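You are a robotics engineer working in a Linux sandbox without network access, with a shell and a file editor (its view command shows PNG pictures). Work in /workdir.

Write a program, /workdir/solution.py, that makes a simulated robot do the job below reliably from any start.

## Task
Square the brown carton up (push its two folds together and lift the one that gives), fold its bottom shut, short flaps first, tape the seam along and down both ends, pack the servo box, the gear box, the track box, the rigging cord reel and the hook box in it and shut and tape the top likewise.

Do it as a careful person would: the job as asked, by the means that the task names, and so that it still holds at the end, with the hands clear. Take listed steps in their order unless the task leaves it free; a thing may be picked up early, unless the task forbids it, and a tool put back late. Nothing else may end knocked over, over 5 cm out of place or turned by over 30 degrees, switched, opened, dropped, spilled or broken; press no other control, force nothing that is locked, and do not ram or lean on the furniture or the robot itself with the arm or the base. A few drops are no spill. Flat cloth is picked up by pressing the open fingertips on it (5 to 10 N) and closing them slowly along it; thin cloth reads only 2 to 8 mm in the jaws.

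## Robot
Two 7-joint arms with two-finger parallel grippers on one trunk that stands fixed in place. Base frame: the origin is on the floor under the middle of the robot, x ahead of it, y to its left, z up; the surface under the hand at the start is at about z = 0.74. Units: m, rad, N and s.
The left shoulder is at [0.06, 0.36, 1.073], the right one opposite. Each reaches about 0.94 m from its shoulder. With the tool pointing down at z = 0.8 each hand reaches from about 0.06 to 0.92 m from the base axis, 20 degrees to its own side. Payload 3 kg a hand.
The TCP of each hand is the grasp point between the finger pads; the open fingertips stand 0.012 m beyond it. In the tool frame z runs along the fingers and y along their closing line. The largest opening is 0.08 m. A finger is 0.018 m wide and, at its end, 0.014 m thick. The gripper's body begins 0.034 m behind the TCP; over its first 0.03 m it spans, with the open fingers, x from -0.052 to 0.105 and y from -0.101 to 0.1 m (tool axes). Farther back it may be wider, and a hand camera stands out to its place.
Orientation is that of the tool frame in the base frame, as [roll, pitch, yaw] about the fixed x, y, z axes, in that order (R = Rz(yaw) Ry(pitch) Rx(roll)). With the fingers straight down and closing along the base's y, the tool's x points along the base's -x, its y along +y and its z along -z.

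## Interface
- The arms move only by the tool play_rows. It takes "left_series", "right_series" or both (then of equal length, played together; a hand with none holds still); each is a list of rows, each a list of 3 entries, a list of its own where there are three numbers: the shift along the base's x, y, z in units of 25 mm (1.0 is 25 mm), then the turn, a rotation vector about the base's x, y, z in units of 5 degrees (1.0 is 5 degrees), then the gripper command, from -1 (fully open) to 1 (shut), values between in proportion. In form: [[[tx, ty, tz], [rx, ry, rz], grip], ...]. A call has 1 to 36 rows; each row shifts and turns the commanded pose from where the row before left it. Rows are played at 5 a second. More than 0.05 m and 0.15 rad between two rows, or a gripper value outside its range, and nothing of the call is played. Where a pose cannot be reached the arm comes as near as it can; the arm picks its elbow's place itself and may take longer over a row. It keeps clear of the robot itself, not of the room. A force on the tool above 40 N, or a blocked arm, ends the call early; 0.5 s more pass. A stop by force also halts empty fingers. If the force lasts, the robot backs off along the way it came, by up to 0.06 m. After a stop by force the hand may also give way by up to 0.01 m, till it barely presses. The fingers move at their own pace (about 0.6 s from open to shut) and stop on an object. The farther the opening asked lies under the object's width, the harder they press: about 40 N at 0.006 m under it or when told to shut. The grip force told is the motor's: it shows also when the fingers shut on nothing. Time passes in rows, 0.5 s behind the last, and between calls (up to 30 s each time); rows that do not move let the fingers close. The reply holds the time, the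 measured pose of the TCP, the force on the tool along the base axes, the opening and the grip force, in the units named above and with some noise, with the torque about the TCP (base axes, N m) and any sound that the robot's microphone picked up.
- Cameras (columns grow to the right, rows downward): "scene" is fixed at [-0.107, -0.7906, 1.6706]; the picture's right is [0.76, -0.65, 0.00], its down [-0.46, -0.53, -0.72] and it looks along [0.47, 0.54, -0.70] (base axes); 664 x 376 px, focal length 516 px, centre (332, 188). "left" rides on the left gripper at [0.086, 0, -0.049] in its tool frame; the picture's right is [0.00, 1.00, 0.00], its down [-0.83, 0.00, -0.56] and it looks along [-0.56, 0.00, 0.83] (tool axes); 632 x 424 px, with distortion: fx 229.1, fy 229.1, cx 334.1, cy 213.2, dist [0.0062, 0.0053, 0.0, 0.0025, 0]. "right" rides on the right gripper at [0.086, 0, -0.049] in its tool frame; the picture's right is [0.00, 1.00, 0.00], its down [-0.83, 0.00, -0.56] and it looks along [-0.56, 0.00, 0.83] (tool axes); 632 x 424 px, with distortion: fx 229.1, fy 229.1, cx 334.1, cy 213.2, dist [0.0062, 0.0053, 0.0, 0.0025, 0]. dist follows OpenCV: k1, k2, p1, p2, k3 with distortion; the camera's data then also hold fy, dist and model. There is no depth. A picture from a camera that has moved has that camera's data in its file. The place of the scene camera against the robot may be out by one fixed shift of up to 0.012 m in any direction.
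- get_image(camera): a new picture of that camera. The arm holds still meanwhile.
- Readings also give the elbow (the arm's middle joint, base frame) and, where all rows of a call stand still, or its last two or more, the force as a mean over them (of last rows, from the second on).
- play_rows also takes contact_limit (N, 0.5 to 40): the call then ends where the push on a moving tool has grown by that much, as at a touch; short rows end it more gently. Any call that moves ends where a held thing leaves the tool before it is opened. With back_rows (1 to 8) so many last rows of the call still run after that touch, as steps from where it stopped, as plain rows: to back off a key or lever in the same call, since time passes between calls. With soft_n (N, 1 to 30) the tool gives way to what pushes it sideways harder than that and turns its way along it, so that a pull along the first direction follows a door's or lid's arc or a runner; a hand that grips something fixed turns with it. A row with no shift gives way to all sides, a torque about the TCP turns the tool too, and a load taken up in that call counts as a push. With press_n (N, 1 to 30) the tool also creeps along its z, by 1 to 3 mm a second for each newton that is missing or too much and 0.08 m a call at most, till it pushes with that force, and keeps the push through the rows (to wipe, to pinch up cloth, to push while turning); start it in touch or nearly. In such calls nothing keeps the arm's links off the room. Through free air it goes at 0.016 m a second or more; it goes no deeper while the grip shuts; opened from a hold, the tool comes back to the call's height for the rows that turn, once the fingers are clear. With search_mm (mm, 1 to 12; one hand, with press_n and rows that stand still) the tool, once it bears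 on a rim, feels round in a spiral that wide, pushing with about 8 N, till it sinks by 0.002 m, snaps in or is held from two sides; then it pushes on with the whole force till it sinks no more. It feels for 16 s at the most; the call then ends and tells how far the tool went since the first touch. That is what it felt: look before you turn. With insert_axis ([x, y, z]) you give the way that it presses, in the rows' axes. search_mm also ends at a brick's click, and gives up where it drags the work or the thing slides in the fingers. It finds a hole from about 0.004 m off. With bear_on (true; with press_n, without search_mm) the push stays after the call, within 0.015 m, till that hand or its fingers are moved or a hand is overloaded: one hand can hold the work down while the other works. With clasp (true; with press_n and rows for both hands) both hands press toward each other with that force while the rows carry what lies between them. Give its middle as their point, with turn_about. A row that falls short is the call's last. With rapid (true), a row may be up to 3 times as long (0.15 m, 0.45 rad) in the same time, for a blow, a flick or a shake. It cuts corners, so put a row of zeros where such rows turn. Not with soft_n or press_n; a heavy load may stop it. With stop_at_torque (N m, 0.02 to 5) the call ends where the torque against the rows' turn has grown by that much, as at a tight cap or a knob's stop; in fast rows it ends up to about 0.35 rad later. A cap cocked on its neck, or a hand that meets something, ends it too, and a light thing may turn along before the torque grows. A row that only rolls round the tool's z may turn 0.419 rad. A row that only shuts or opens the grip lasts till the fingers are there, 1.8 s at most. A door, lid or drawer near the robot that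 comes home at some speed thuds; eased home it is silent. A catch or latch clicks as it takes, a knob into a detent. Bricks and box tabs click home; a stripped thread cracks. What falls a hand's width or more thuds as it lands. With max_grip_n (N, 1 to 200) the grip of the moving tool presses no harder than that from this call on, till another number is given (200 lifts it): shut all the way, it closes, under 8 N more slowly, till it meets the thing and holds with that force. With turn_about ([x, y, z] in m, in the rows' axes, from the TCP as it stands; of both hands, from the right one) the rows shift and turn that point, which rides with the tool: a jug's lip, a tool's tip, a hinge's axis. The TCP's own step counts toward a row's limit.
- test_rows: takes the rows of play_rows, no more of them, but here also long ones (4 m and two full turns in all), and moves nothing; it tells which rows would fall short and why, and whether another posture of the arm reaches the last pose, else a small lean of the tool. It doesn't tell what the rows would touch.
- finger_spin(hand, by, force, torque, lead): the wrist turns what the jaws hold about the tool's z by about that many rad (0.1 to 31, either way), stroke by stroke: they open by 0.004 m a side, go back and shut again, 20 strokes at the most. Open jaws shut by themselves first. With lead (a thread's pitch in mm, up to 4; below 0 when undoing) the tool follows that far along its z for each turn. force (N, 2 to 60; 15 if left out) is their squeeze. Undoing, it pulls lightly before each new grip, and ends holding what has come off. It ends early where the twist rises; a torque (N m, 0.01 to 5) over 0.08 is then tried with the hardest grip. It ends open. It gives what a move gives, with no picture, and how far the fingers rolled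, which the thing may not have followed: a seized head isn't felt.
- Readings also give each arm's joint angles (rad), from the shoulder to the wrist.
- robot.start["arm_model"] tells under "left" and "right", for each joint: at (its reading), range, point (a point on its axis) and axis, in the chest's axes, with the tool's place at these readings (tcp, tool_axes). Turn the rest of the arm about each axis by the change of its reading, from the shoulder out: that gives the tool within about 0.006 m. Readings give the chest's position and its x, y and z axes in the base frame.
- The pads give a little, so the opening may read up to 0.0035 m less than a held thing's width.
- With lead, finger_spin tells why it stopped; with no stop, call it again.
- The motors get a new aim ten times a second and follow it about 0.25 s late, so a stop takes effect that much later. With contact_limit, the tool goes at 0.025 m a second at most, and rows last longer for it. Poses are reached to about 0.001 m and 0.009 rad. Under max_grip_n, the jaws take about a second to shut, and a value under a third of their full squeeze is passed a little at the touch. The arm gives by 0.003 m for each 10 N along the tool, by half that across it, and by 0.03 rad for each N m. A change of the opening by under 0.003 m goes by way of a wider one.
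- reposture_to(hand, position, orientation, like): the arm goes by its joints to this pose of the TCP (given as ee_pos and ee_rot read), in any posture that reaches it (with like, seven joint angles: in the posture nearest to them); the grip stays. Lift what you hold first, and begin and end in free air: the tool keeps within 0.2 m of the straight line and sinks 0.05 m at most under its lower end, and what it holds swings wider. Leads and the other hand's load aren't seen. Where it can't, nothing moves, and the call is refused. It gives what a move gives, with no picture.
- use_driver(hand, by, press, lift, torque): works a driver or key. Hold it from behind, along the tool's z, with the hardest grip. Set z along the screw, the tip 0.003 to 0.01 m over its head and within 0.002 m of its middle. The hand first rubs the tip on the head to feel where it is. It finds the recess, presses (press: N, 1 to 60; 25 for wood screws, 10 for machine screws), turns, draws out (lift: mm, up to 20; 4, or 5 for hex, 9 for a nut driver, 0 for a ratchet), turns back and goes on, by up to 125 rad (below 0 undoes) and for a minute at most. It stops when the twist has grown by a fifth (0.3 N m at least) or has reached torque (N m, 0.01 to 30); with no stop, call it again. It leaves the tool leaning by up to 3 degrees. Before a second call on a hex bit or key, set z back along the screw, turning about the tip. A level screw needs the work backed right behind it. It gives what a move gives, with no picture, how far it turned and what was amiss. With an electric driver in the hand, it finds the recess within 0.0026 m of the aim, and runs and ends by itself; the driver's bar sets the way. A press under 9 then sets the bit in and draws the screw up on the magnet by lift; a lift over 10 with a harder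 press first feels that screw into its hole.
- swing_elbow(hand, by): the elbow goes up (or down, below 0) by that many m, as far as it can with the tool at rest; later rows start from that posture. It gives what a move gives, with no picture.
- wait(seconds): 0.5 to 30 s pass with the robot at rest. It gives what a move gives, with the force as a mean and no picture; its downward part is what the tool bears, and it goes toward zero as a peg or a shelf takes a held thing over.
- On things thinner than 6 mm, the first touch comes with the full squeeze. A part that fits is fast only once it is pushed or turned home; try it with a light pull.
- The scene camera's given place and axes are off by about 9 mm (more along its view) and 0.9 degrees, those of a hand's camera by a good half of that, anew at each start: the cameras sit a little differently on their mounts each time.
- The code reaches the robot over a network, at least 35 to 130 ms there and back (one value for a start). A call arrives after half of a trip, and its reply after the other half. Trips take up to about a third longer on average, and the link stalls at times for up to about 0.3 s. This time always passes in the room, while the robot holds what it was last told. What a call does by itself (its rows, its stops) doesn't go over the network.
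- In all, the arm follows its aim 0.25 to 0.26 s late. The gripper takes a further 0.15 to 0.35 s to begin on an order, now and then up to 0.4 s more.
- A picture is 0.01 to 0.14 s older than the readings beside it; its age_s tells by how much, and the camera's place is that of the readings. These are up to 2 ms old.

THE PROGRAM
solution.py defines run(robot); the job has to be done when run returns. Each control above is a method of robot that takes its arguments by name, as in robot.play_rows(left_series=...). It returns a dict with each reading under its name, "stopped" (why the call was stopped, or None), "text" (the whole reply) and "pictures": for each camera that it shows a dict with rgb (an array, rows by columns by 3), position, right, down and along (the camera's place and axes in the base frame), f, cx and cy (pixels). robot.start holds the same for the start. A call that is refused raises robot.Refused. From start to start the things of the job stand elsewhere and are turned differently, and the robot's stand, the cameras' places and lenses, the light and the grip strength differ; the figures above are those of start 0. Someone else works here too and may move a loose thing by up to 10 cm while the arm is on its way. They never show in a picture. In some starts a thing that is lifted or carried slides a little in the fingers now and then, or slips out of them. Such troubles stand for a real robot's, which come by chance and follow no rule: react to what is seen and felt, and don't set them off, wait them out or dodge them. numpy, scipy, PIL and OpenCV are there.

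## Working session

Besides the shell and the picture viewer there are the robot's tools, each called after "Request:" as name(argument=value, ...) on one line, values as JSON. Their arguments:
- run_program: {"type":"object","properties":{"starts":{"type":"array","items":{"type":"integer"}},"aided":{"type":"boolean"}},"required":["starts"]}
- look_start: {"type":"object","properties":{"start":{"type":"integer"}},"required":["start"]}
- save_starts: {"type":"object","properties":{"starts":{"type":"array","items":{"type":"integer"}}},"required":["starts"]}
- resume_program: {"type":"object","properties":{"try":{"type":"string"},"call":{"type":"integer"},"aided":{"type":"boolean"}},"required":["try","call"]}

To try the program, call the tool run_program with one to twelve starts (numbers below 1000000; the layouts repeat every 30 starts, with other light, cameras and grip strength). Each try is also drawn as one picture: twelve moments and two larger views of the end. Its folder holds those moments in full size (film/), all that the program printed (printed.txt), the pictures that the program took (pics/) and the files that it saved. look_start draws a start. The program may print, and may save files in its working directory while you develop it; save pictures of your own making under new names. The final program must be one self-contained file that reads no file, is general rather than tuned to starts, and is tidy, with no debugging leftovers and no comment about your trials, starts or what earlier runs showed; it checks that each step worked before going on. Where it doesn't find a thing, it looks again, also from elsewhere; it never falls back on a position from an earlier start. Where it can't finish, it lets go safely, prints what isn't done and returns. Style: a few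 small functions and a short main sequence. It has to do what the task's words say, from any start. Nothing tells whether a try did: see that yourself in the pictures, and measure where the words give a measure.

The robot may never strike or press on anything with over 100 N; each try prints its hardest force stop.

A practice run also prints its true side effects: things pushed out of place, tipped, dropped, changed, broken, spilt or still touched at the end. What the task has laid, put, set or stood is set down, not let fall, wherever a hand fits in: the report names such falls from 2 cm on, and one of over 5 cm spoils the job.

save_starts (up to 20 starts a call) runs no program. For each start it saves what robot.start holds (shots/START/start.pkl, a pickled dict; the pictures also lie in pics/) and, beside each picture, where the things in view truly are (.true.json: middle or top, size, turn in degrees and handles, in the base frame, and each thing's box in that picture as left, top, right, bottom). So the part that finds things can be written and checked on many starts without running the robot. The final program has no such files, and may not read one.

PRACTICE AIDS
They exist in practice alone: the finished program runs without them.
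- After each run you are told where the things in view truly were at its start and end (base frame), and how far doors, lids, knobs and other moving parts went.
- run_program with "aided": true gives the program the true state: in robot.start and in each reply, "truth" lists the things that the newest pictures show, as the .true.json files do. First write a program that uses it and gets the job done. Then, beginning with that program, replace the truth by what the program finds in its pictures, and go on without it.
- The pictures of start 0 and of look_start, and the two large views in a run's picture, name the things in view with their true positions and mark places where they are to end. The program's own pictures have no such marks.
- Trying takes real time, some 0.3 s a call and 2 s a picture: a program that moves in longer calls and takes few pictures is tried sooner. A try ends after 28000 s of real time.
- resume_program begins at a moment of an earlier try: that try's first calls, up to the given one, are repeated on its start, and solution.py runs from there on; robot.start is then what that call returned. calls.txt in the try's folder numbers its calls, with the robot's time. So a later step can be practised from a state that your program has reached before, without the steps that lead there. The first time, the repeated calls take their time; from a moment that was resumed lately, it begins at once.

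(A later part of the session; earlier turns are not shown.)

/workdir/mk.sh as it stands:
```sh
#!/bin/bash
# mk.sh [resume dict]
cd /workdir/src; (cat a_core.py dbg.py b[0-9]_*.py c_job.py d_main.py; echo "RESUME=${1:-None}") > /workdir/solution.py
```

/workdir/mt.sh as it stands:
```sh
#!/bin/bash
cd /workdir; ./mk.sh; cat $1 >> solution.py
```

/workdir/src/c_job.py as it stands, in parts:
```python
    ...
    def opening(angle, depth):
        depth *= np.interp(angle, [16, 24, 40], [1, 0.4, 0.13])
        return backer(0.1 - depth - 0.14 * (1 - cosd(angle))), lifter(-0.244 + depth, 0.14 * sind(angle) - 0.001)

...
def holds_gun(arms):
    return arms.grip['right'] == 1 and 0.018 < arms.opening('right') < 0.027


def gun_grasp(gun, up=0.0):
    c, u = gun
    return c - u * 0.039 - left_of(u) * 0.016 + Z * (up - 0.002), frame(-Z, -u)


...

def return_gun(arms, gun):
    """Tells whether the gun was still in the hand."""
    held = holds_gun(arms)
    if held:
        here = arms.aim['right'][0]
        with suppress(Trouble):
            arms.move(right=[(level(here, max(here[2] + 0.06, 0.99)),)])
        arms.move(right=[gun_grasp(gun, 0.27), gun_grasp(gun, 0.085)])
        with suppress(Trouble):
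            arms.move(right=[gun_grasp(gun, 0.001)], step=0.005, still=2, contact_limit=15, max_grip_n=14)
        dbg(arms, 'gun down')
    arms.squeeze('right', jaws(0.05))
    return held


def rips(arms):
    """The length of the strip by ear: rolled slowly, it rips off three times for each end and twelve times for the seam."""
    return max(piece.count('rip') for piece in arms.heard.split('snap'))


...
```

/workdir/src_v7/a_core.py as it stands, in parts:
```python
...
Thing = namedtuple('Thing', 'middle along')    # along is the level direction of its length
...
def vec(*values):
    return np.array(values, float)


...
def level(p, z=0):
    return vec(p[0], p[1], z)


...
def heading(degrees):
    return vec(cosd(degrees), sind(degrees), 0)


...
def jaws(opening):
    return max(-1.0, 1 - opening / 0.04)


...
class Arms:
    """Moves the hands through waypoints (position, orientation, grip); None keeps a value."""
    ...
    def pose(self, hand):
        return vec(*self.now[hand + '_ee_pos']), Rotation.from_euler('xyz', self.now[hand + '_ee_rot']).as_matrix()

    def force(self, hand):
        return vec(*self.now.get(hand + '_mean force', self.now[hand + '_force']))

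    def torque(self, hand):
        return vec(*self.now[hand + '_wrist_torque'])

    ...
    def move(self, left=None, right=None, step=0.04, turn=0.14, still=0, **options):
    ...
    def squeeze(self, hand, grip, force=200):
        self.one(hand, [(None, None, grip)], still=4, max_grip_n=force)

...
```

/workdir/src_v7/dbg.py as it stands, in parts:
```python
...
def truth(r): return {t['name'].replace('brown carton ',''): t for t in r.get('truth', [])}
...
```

View /workdir/v/a1.png

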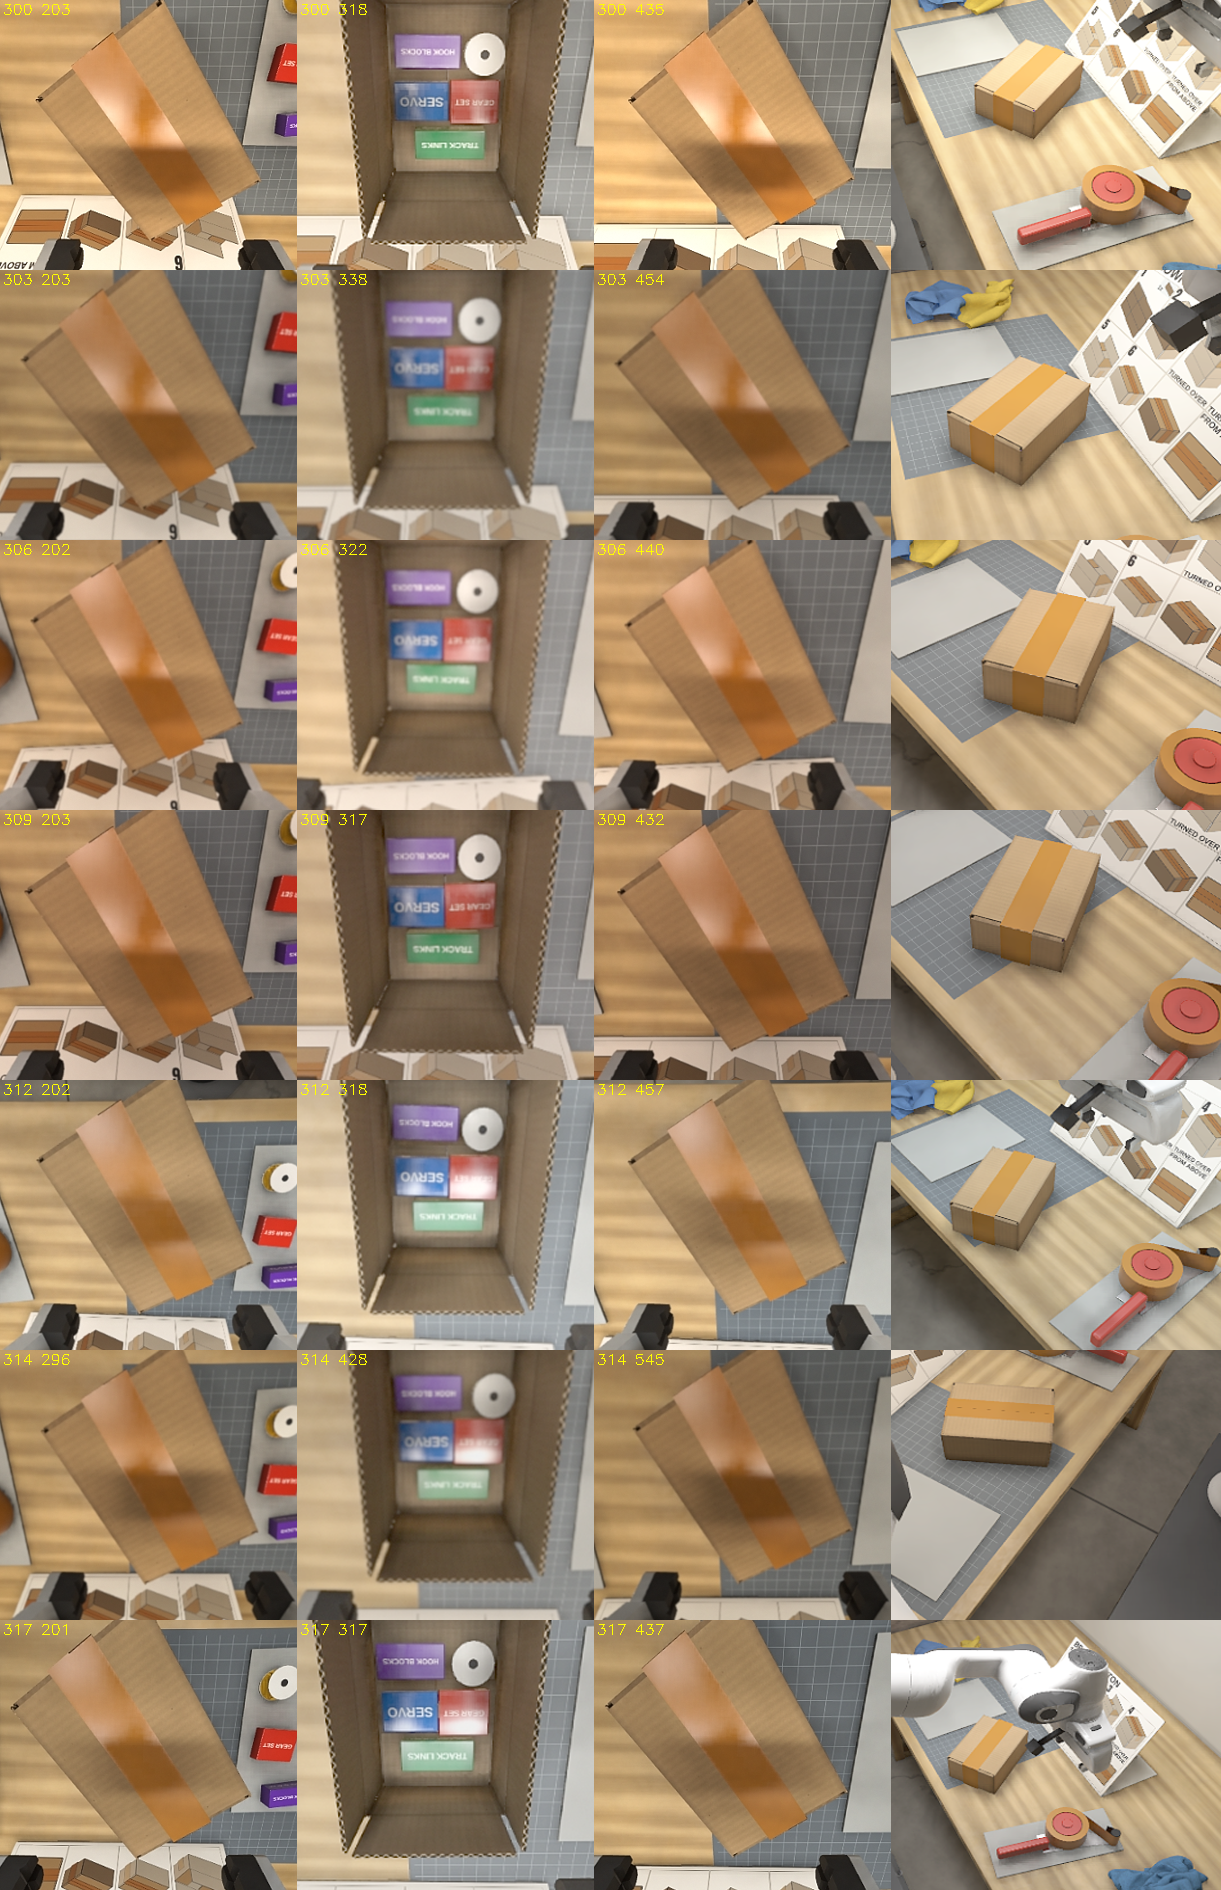

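View /workdir/v/a2.png

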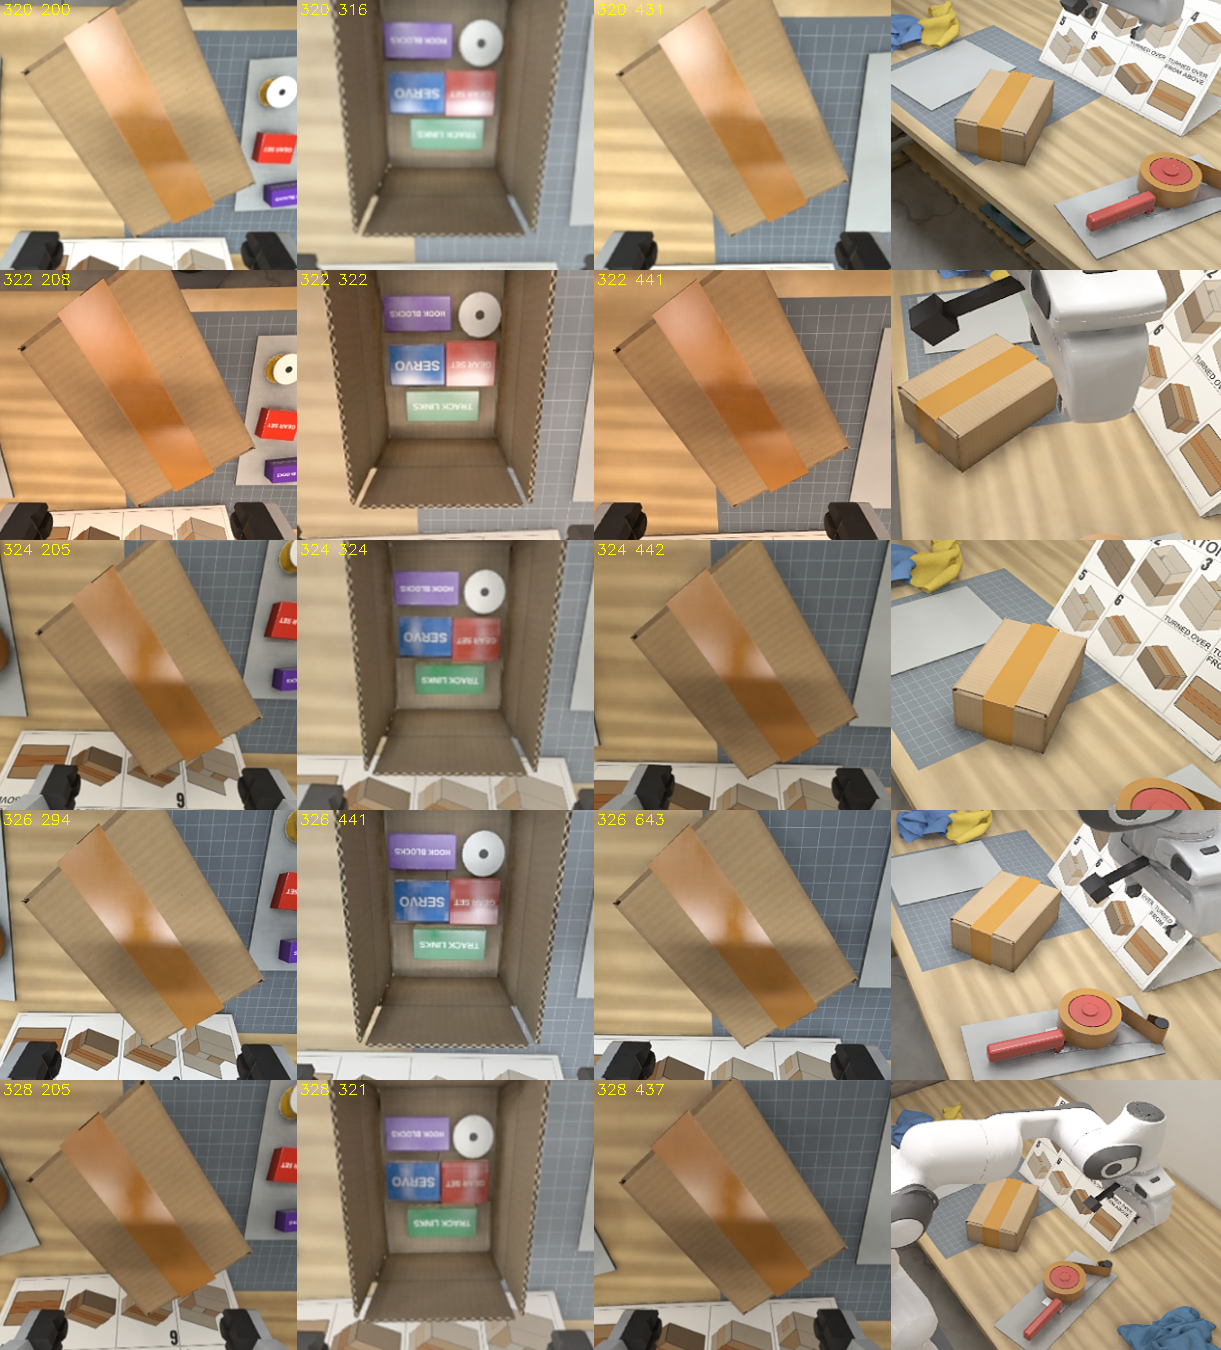

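```bash
cd /workdir && sed -n '327,350p' runs/079_start312/calls.txt | tr '\n' ';'; echo; ls runs/079_start312/pics | grep png | tail -12 | tr '\n' ' '; echo; sed -n '176,196p' runs/079_start314/calls.txt | tr '\n' ';'; echo; ls runs/079_start314/pics | grep png | sed -n '18,34p' | tr '\n' ' '; cat > t_last.py <<'EOF'
def run(robot):
    print(robot.start['text'][:900])
EOF
cat pm.py | head -20
```

```text
327 776.0 s play_rows;328 780.4 s play_rows;329 782.9 s play_rows;330 783.2 s get_image;331 787.7 s play_rows;332 789.8 s play_rows;333 789.9 s get_image;334 793.0 s play_rows;335 793.1 s get_image;336 797.3 s play_rows;337 801.8 s play_rows;338 805.3 s play_rows;339 806.8 s play_rows;340 808.8 s play_rows;341 811.9 s play_rows;342 813.1 s play_rows;343 814.2 s wait;344 817.8 s play_rows;345 818.7 s reposture_to;346 819.6 s reposture_to;347 820.7 s play_rows;348 823.2 s play_rows;349 823.4 s get_image;350 827.8 s play_rows;
318_right.png 328_right.png 343_right.png 353_right.png 379_right.png 382_right.png 384_right.png 399_right.png 402_right.png 404_right.png 411_left.png 457_right.png 
176 408.6 s play_rows;177 410.5 s reposture_to;178 411.8 s reposture_to;179 412.7 s play_rows;180 414.9 s play_rows;181 415.0 s get_image;182 418.3 s play_rows;183 420.3 s play_rows;184 420.4 s get_image;185 422.6 s play_rows;186 422.7 s get_image;187 426.7 s play_rows;188 429.9 s play_rows;189 432.4 s play_rows;190 434.3 s play_rows;191 435.4 s wait;192 438.0 s play_rows;193 438.9 s reposture_to;194 439.7 s reposture_to;195 440.7 s play_rows;196 442.9 s play_rows;
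113_right.png 142_right.png 146_right.png 149_right.png 157_left.png 219_right.png 223_right.png 225_right.png 237_right.png 240_right.png 242_right.png 250_left.png 296_right.png 320_right.png 323_left.png 325_left.png 327_left.png import sys,glob,os,cv2,numpy as np
run=glob.glob('runs/'+sys.argv[1])[0]; cols=int(sys.argv[2]); sc=float(sys.argv[3]); a,b=map(int,sys.argv[4:6]); hand=sys.argv[6] if len(sys.argv)>6 else ''
P=[p for p in sorted(glob.glob(run+'/pics/*%s.png'%hand)) if a<=int(os.path.basename(p)[:3])<=b]
T=[]
for p in P:
    t=cv2.resize(cv2.imread(p),None,fx=sc,fy=sc,interpolation=cv2.INTER_AREA); cv2.putText(t,os.path.basename(p)[:-4],(2,14),0,.5,(0,255,255),1); T.append(t)
while len(T)%cols: T.append(T[0]*0)
cv2.imwrite('v/a.png',np.vstack([np.hstack(T[i:i+cols]) for i in range(0,len(T),cols)]))
```

```bash
cd /workdir && cat > t_last.py <<'EOF'
def run(robot):
    arms=Arms(robot); arms.grip['right']=jaws(.06)
    def show(tag):
        g=truth(arms.now).get('red tape gun',{})
        log(tag,'t=%.1f'%arms.now['time'],arms.pose('right')[0],'F',arms.force('right'),'T',arms.torque('right'),arms.opening('right'),arms.now['right_finger_force'],g.get('centre'),g.get('yaw'),arms.now['stopped'])
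    show('start'); p=arms.pose('right')[0]
    for tag,act in (('squeeze',lambda:arms.squeeze('right',1,14)),('lift',lambda:arms.move(right=[(p+Z*.085,)],step=.008,still=3)),('full',lambda:arms.squeeze('right',1)),('up',lambda:arms.move(right=[(p+Z*.27,)],step=.03))):
        try: act()
        except Trouble as e: log('TROUBLE',e)
        show(tag)
EOF
./mt.sh t_last.py; python3 pm.py 079_start312 3 0.6 379 411
```

```text
(no output)
```

Request:
resume_program(try="079_start312", call=336, aided=true)

```text
start 312: the program ran to its end; ended at 809 s after 4 calls; force stops 0; side effects: none; picture: runs/080_start312/film.png
truly, at the start (base frame, m): brown carton middle [0.604, -0.191, 0.742], turned -99.0 degrees; servo box middle [0.605, 0.095, 0.759], turned -86.0 degrees; brown carton inside top [0.565, -0.185, 0.813], turned -99.0 degrees; gear box middle [0.605, -0.005, 0.758], turned -95.0 degrees; track box middle [0.515, 0.087, 0.76], turned -93.0 degrees; rigging cord reel middle [0.515, -0.015, 0.76], turned 90.0 degrees; hook box middle [0.692, 0.03, 0.761], turned -84.0 degrees; brown carton back bottom flap middle [0.5, -0.316, 0.751], turned to 0.0 degrees (shut 90.0, open 0.0); brown carton right bottom flap middle [0.499, -0.346, 0.744], turned to -0.0 degrees (shut 90.0, open 0.0); brown carton back wall middle [0.581, -0.329, 0.751], turned to 178.0 degrees (shut 90.0, open 0.0); goods board middle [0.6, 0.045, 0.743], turned -90.0 degrees; yellow duster middle [0.735, 0.259, 0.756]; brown carton right wall middle [0.576, -0.359, 0.744], turned to 2.0 degrees (shut 90.0, open 0.0); blue bench towel middle [0.595, 0.29, 0.756]; brown carton front bottom flap middle [0.523, -0.178, 0.742], turned to 0.0 degrees (shut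 90.0, open 0.0); brown carton left bottom flap middle [0.532, -0.149, 0.748], turned to 0.0 degrees (shut 90.0, open 0.0)
truly, at the end (base frame, m): brown carton middle [0.508, -0.161, 0.787], turned 29.0 degrees; servo box middle [0.561, -0.247, 0.756], turned -62.0 degrees; gear box middle [0.532, -0.193, 0.755], turned -61.0 degrees; track box middle [0.586, -0.197, 0.761], turned -61.0 degrees; rigging cord reel middle [0.482, -0.212, 0.761], turned 118.0 degrees; hook box middle [0.507, -0.271, 0.762], turned -63.0 degrees; red tape gun middle [0.577, -0.576, 0.775], turned 8.0 degrees; tape gun board middle [0.601, -0.557, 0.743], turned -84.0 degrees; brown carton back top flap middle [0.566, -0.264, 0.858], turned to 46.5 degrees (shut 90.0, open 0.0); blue bench towel middle [0.595, 0.29, 0.756]; brown carton back wall middle [0.578, -0.287, 0.787], turned to 90.1 degrees (shut 90.0, open 0.0); brown carton left top flap middle [0.485, -0.256, 0.831], turned to 86.3 degrees (shut 90.0, open 0.0); yellow duster middle [0.735, 0.259, 0.756]; goods board middle [0.6, 0.045, 0.743], turned -90.0 degrees; blue club t-shirt middle [0.755, -0.815, 0.771]; brown carton left wall middle [0.454, -0.274, 0.787], turned to 89.9 degrees (shut 90.0, open 0.0)
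truly, parts that move: brown carton back bottom flap turns from 90 (shut) to 0 (open) degrees: 0 at the start, 0 to 90 on the way, 90 at the end; brown carton right bottom flap turns from 90 (shut) to 0 (open) degrees: -0 at the start, -0 to 134.4 on the way, 89.7 at the end; brown carton back wall turns from 90 (shut) to 0 (open) degrees: 178 at the start, 45 to 178 on the way, 90.1 at the end; brown carton right wall turns from 90 (shut) to 0 (open) degrees: 2 at the start, 2 to 135 on the way, 89.9 at the end; brown carton front bottom flap turns from 90 (shut) to 0 (open) degrees: 0 at the start, 0 to 90.3 on the way, 90 at the end; brown carton left bottom flap turns from 90 (shut) to 0 (open) degrees: 0 at the start, 0 to 134.1 on the way, 89.7 at the end; brown carton back top flap turns from 90 (shut) to 0 (open) degrees: 0 at the start, -0.4 to 82.8 on the way, 46.5 at the end; brown carton left wall turns from 90 (shut) to 0 (open) degrees: 2 at the start, 2 to 135 on the way, 89.9 at the end
```

```bash
cd /workdir && cp final_v3.py solution.py; cat runs/080_start312/log.txt | cut -c1-260
```

```text
start t=797.3 [ 0.568  -0.5762  0.7745] F [-0.4 -0.4  1. ] T [ 0.02  0.   -0.03] 0.06 0.1 [0.604, -0.556, 0.775] 6.0 None
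squeeze t=801.8 [ 0.568  -0.5763  0.7747] F [0.09 0.02 0.04] T [-0.01 -0.03 -0.12] 0.0222 12.0 [0.604, -0.555, 0.775] 6.0 None
  TXT t=805 ['stopped in row 14 (right hand): the held thing left the tool; the commanded pose is now the measured one']
TROUBLE stopped in row 14 (right hand): the held thing left the tool; the commanded pose is now the measured one
lift t=805.3 [ 0.5684 -0.5769  0.8608] F [-0.21  0.08  0.19] T [ 0.04 -0.01  0.01] 0.0093 0.0 [0.577, -0.576, 0.775] 8.0 stopped in row 14 (right hand): the held thing left the tool; the commanded pose is now the measured one
full t=807.0 [ 0.5679 -0.5764  0.8606] F [-0.09 -0.19  0.27] T [ 0.05  0.   -0.01] 0.0 31.9 [0.577, -0.576, 0.775] 8.0 None
up t=809.2 [ 0.5669 -0.5755  1.0437] F [-0.7  0.4  0. ] T [ 0.   -0.04 -0.01] 0.0 31.9 [0.577, -0.576, 0.775] 8.0 None
```

```bash
cd /workdir && cp -r src src_v8 && grep -n "def return_gun" -A 18 src/c_job.py && python3 - <<'EOF'
s=open('src/c_job.py').read()
a=s.index('def return_gun'); b=s.index('def rips')
new='''def return_gun(arms, gun):
    """Tells whether the gun was still in the hand to be set down."""
    if holds_gun(arms):
        here = arms.aim['right'][0]
        with suppress(Trouble):
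            arms.move(right=[(level(here, max(here[2] + 0.06, 0.99)),)])
        arms.move(right=[gun_grasp(gun, 0.27), gun_grasp(gun, 0.085)])
    held = holds_gun(arms)
    if held:
        with suppress(Trouble):
            arms.move(right=[gun_grasp(gun, 0.001)], step=0.005, still=2, contact_limit=15, max_grip_n=14)
    arms.squeeze('right', jaws(0.05))
    return held


'''
open('src/c_job.py','w').write(s[:a]+new+s[b:])
EOF
cat > t_last.py <<'EOF'
def run(robot):
    arms=Arms(robot); arms.grip['right']=1
    def show(tag):
        g=truth(arms.now).get('red tape gun',{})
        log(tag,'t=%.1f'%arms.now['time'],arms.pose('right')[0],'F',arms.force('right'),'T',arms.torque('right'),arms.opening('right'),arms.now['right_finger_force'],g.get('centre'),g.get('yaw'),arms.now['stopped'])
    show('start')
    old=globals()['dbg_move']
    globals()['dbg_move']=lambda a,joints=False:show('  move')
    try: log('held',return_gun(arms,Thing(vec(.604,-.5555,.7765),heading(6.5))))
    except Trouble as e: log('TROUBLE',e)
EOF
./mt.sh t_last.py
```

```text
237:def return_gun(arms, gun):
238-    """Tells whether the gun was still in the hand."""
239-    held = holds_gun(arms)
240-    if held:
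241-        here = arms.aim['right'][0]
242-        with suppress(Trouble):
243-            arms.move(right=[(level(here, max(here[2] + 0.06, 0.99)),)])
244-        arms.move(right=[gun_grasp(gun, 0.27), gun_grasp(gun, 0.085)])
245-        with suppress(Trouble):
246-            arms.move(right=[gun_grasp(gun, 0.001)], step=0.005, still=2, contact_limit=15, max_grip_n=14)
247-        dbg(arms, 'gun down')
248-    arms.squeeze('right', jaws(0.05))
249-    return held
250-
251-
252-def rips(arms):
253-    """The length of the strip by ear: rolled slowly, it rips off three times for each end and twelve times for the seam."""
254-    return max(piece.count('rip') for piece in arms.heard.split('snap'))
255-
```

Request:
resume_program(try="079_start312", call=338, aided=true)

```text
start 312: the program ran to its end; ended at 815 s after 4 calls; force stops 0; side effects: none; picture: runs/081_start312/film.png
truly, at the start (base frame, m): brown carton middle [0.604, -0.191, 0.742], turned -99.0 degrees; servo box middle [0.605, 0.095, 0.759], turned -86.0 degrees; brown carton inside top [0.565, -0.185, 0.813], turned -99.0 degrees; gear box middle [0.605, -0.005, 0.758], turned -95.0 degrees; track box middle [0.515, 0.087, 0.76], turned -93.0 degrees; rigging cord reel middle [0.515, -0.015, 0.76], turned 90.0 degrees; hook box middle [0.692, 0.03, 0.761], turned -84.0 degrees; brown carton back bottom flap middle [0.5, -0.316, 0.751], turned to 0.0 degrees (shut 90.0, open 0.0); brown carton right bottom flap middle [0.499, -0.346, 0.744], turned to -0.0 degrees (shut 90.0, open 0.0); brown carton back wall middle [0.581, -0.329, 0.751], turned to 178.0 degrees (shut 90.0, open 0.0); goods board middle [0.6, 0.045, 0.743], turned -90.0 degrees; yellow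 duster middle [0.735, 0.259, 0.756]; brown carton right wall middle [0.576, -0.359, 0.744], turned to 2.0 degrees (shut 90.0, open 0.0); blue bench towel middle [0.595, 0.29, 0.756]; brown carton front bottom flap middle [0.523, -0.178, 0.742], turned to 0.0 degrees (shut 90.0, open 0.0); brown carton left bottom flap middle [0.532, -0.149, 0.748], turned to 0.0 degrees (shut 90.0, open 0.0)
truly, at the end (base frame, m): brown carton middle [0.508, -0.161, 0.787], turned 29.0 degrees; track box middle [0.586, -0.197, 0.761], turned -61.0 degrees; tape gun board middle [0.601, -0.557, 0.743], turned -84.0 degrees; red tape gun middle [0.603, -0.554, 0.775], turned 7.0 degrees; brown carton back wall middle [0.578, -0.287, 0.787], turned to 90.1 degrees (shut 90.0, open 0.0); blue club t-shirt middle [0.755, -0.815, 0.771]; brown carton back top flap middle [0.566, -0.264, 0.858], turned to 46.5 degrees (shut 90.0, open 0.0); brown carton left wall middle [0.454, -0.274, 0.787], turned to 89.9 degrees (shut 90.0, open 0.0); brown carton left top flap middle [0.485, -0.256, 0.831], turned to 86.3 degrees (shut 90.0, open 0.0); blue bench towel middle [0.595, 0.29, 0.756]; brown carton right bottom flap middle [0.601, -0.191, 0.745], turned to 89.7 degrees (shut 90.0, open 0.0); brown carton front bottom flap middle [0.525, -0.192, 0.742], turned to 90.0 degrees (shut 90.0, open 0.0); brown carton right top flap middle [0.601, -0.191, 0.831], turned to 86.4 degrees (shut 90.0, open 0.0); brown carton front top flap middle [0.52, -0.183, 0.858], turned to 44.6 degrees (shut 90.0, open 0.0); yellow duster middle [0.735, 0.259, 0.756]; brown carton right wall middle [0.632, -0.174, 0.787], turned to 89.9 degrees (shut 90.0, open 0.0)
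truly, parts that move: brown carton back bottom flap turns from 90 (shut) to 0 (open) degrees: 0 at the start, 0 to 90 on the way, 90 at the end; brown carton right bottom flap turns from 90 (shut) to 0 (open) degrees: -0 at the start, -0 to 89.7 on the way, 89.7 at the end; brown carton back wall turns from 90 (shut) to 0 (open) degrees: 178 at the start, 90.1 to 178 on the way, 90.1 at the end; brown carton right wall turns from 90 (shut) to 0 (open) degrees: 2 at the start, 2 to 89.9 on the way, 89.9 at the end; brown carton front bottom flap turns from 90 (shut) to 0 (open) degrees: 0 at the start, 0 to 90 on the way, 90 at the end; brown carton left bottom flap turns from 90 (shut) to 0 (open) degrees: 0 at the start, 0 to 0 on the way, 0 at the end; brown carton back top flap turns from 90 (shut) to 0 (open) degrees: 46.5 at the start, 46.5 to 46.5 on the way, 46.5 at the end; brown carton left wall turns from 90 (shut) to 0 (open) degrees: 89.9 at the start, 89.9 to 89.9 on the way, 89.9 at the end
```

```bash
cd /workdir && cp final_v3.py solution.py; cat runs/081_start312/log.txt | cut -c1-260
```

```text
start t=805.2 [ 0.5677 -0.5762  0.8593] F [-0.05  0.16 -4.12] T [-0.1   0.23 -0.03] 0.022 13.0 [0.601, -0.555, 0.847] 7.0 None
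  move t=806.7 [ 0.5671 -0.5754  0.9899] F [ 0.3 -0.5 -4.8] T [-0.1   0.24 -0.01] 0.022 12.9 [0.601, -0.554, 0.977] 7.0 None
  move t=808.7 [ 0.5666 -0.5759  0.8599] F [ 0.1 -0.7 -3.6] T [-0.15  0.22 -0.03] 0.022 12.3 [0.6, -0.554, 0.847] 7.0 None
  move t=813.2 [ 0.5671 -0.575   0.7775] F [-0.56 -0.75 -2.44] T [-0.14  0.01 -0.09] 0.022 12.2 [0.603, -0.554, 0.776] 6.0 None
  move t=815.2 [ 0.5671 -0.575   0.7771] F [-0.14  0.19 -0.55] T [0.01 0.02 0.03] 0.05 0.0 [0.603, -0.554, 0.775] 7.0 None
held True
```

```bash
cd /workdir && cmp solution.py final_v3.py && echo same && wc -l solution.py && python3 -m py_compile solution.py && echo compiled && ls
```

```text
same
1069 solution.py
compiled
__pycache__
bx.py
dbg.py
drift.py
dry.py
dryjob.py
dshow.py
e1.py
e2.py
e3.py
e4.py
e5.py
e5h.py
e6.py
ed.py
fin.py
final_v1.py
final_v2.py
final_v3.py
fitik.py
fl.py
geo.py
gn.py
ik.py
lay.py
lay2.py
lib0.py
lib1.py
lm.py
looks.py
mk.sh
mont.py
mt.sh
off.py
p.sh
pics
pm.py
reg.py
runs
s1.py
s2.py
s3.py
scan.py
shots
sm.py
solution.py
sq.py
src
src_v1
src_v2
src_v3
src_v4
src_v5
src_v6
src_v7
src_v8
srch.py
start0
t.py
t1.py
t2.py
t3.py
t_240.py
t_close.py
t_cm.py
t_creep.py
t_cut.py
t_draw.py
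t_drift.py
t_ends.py
t_far.py
t_grip.py
t_hook.py
t_hook2.py
t_in.py
t_in2.py
t_in3.py
t_last.py
t_lean.py
t_long.py
t_park.py
t_reach.py
t_rip.py
t_side.py
t_tap.py
t_tape.py
t_wall.py
t_wb.py
t_wb2.py
t_weak.py
tg.py
tp.py
tq.py
tr.py
ts.py
tv.py
tw.py
tz.py
v
vc.py
vd.py
vd2.py
ver.py
vf.py
vg.py
vh.py
vis.py
vo.py
vt.py
vw.py
vx.py
```

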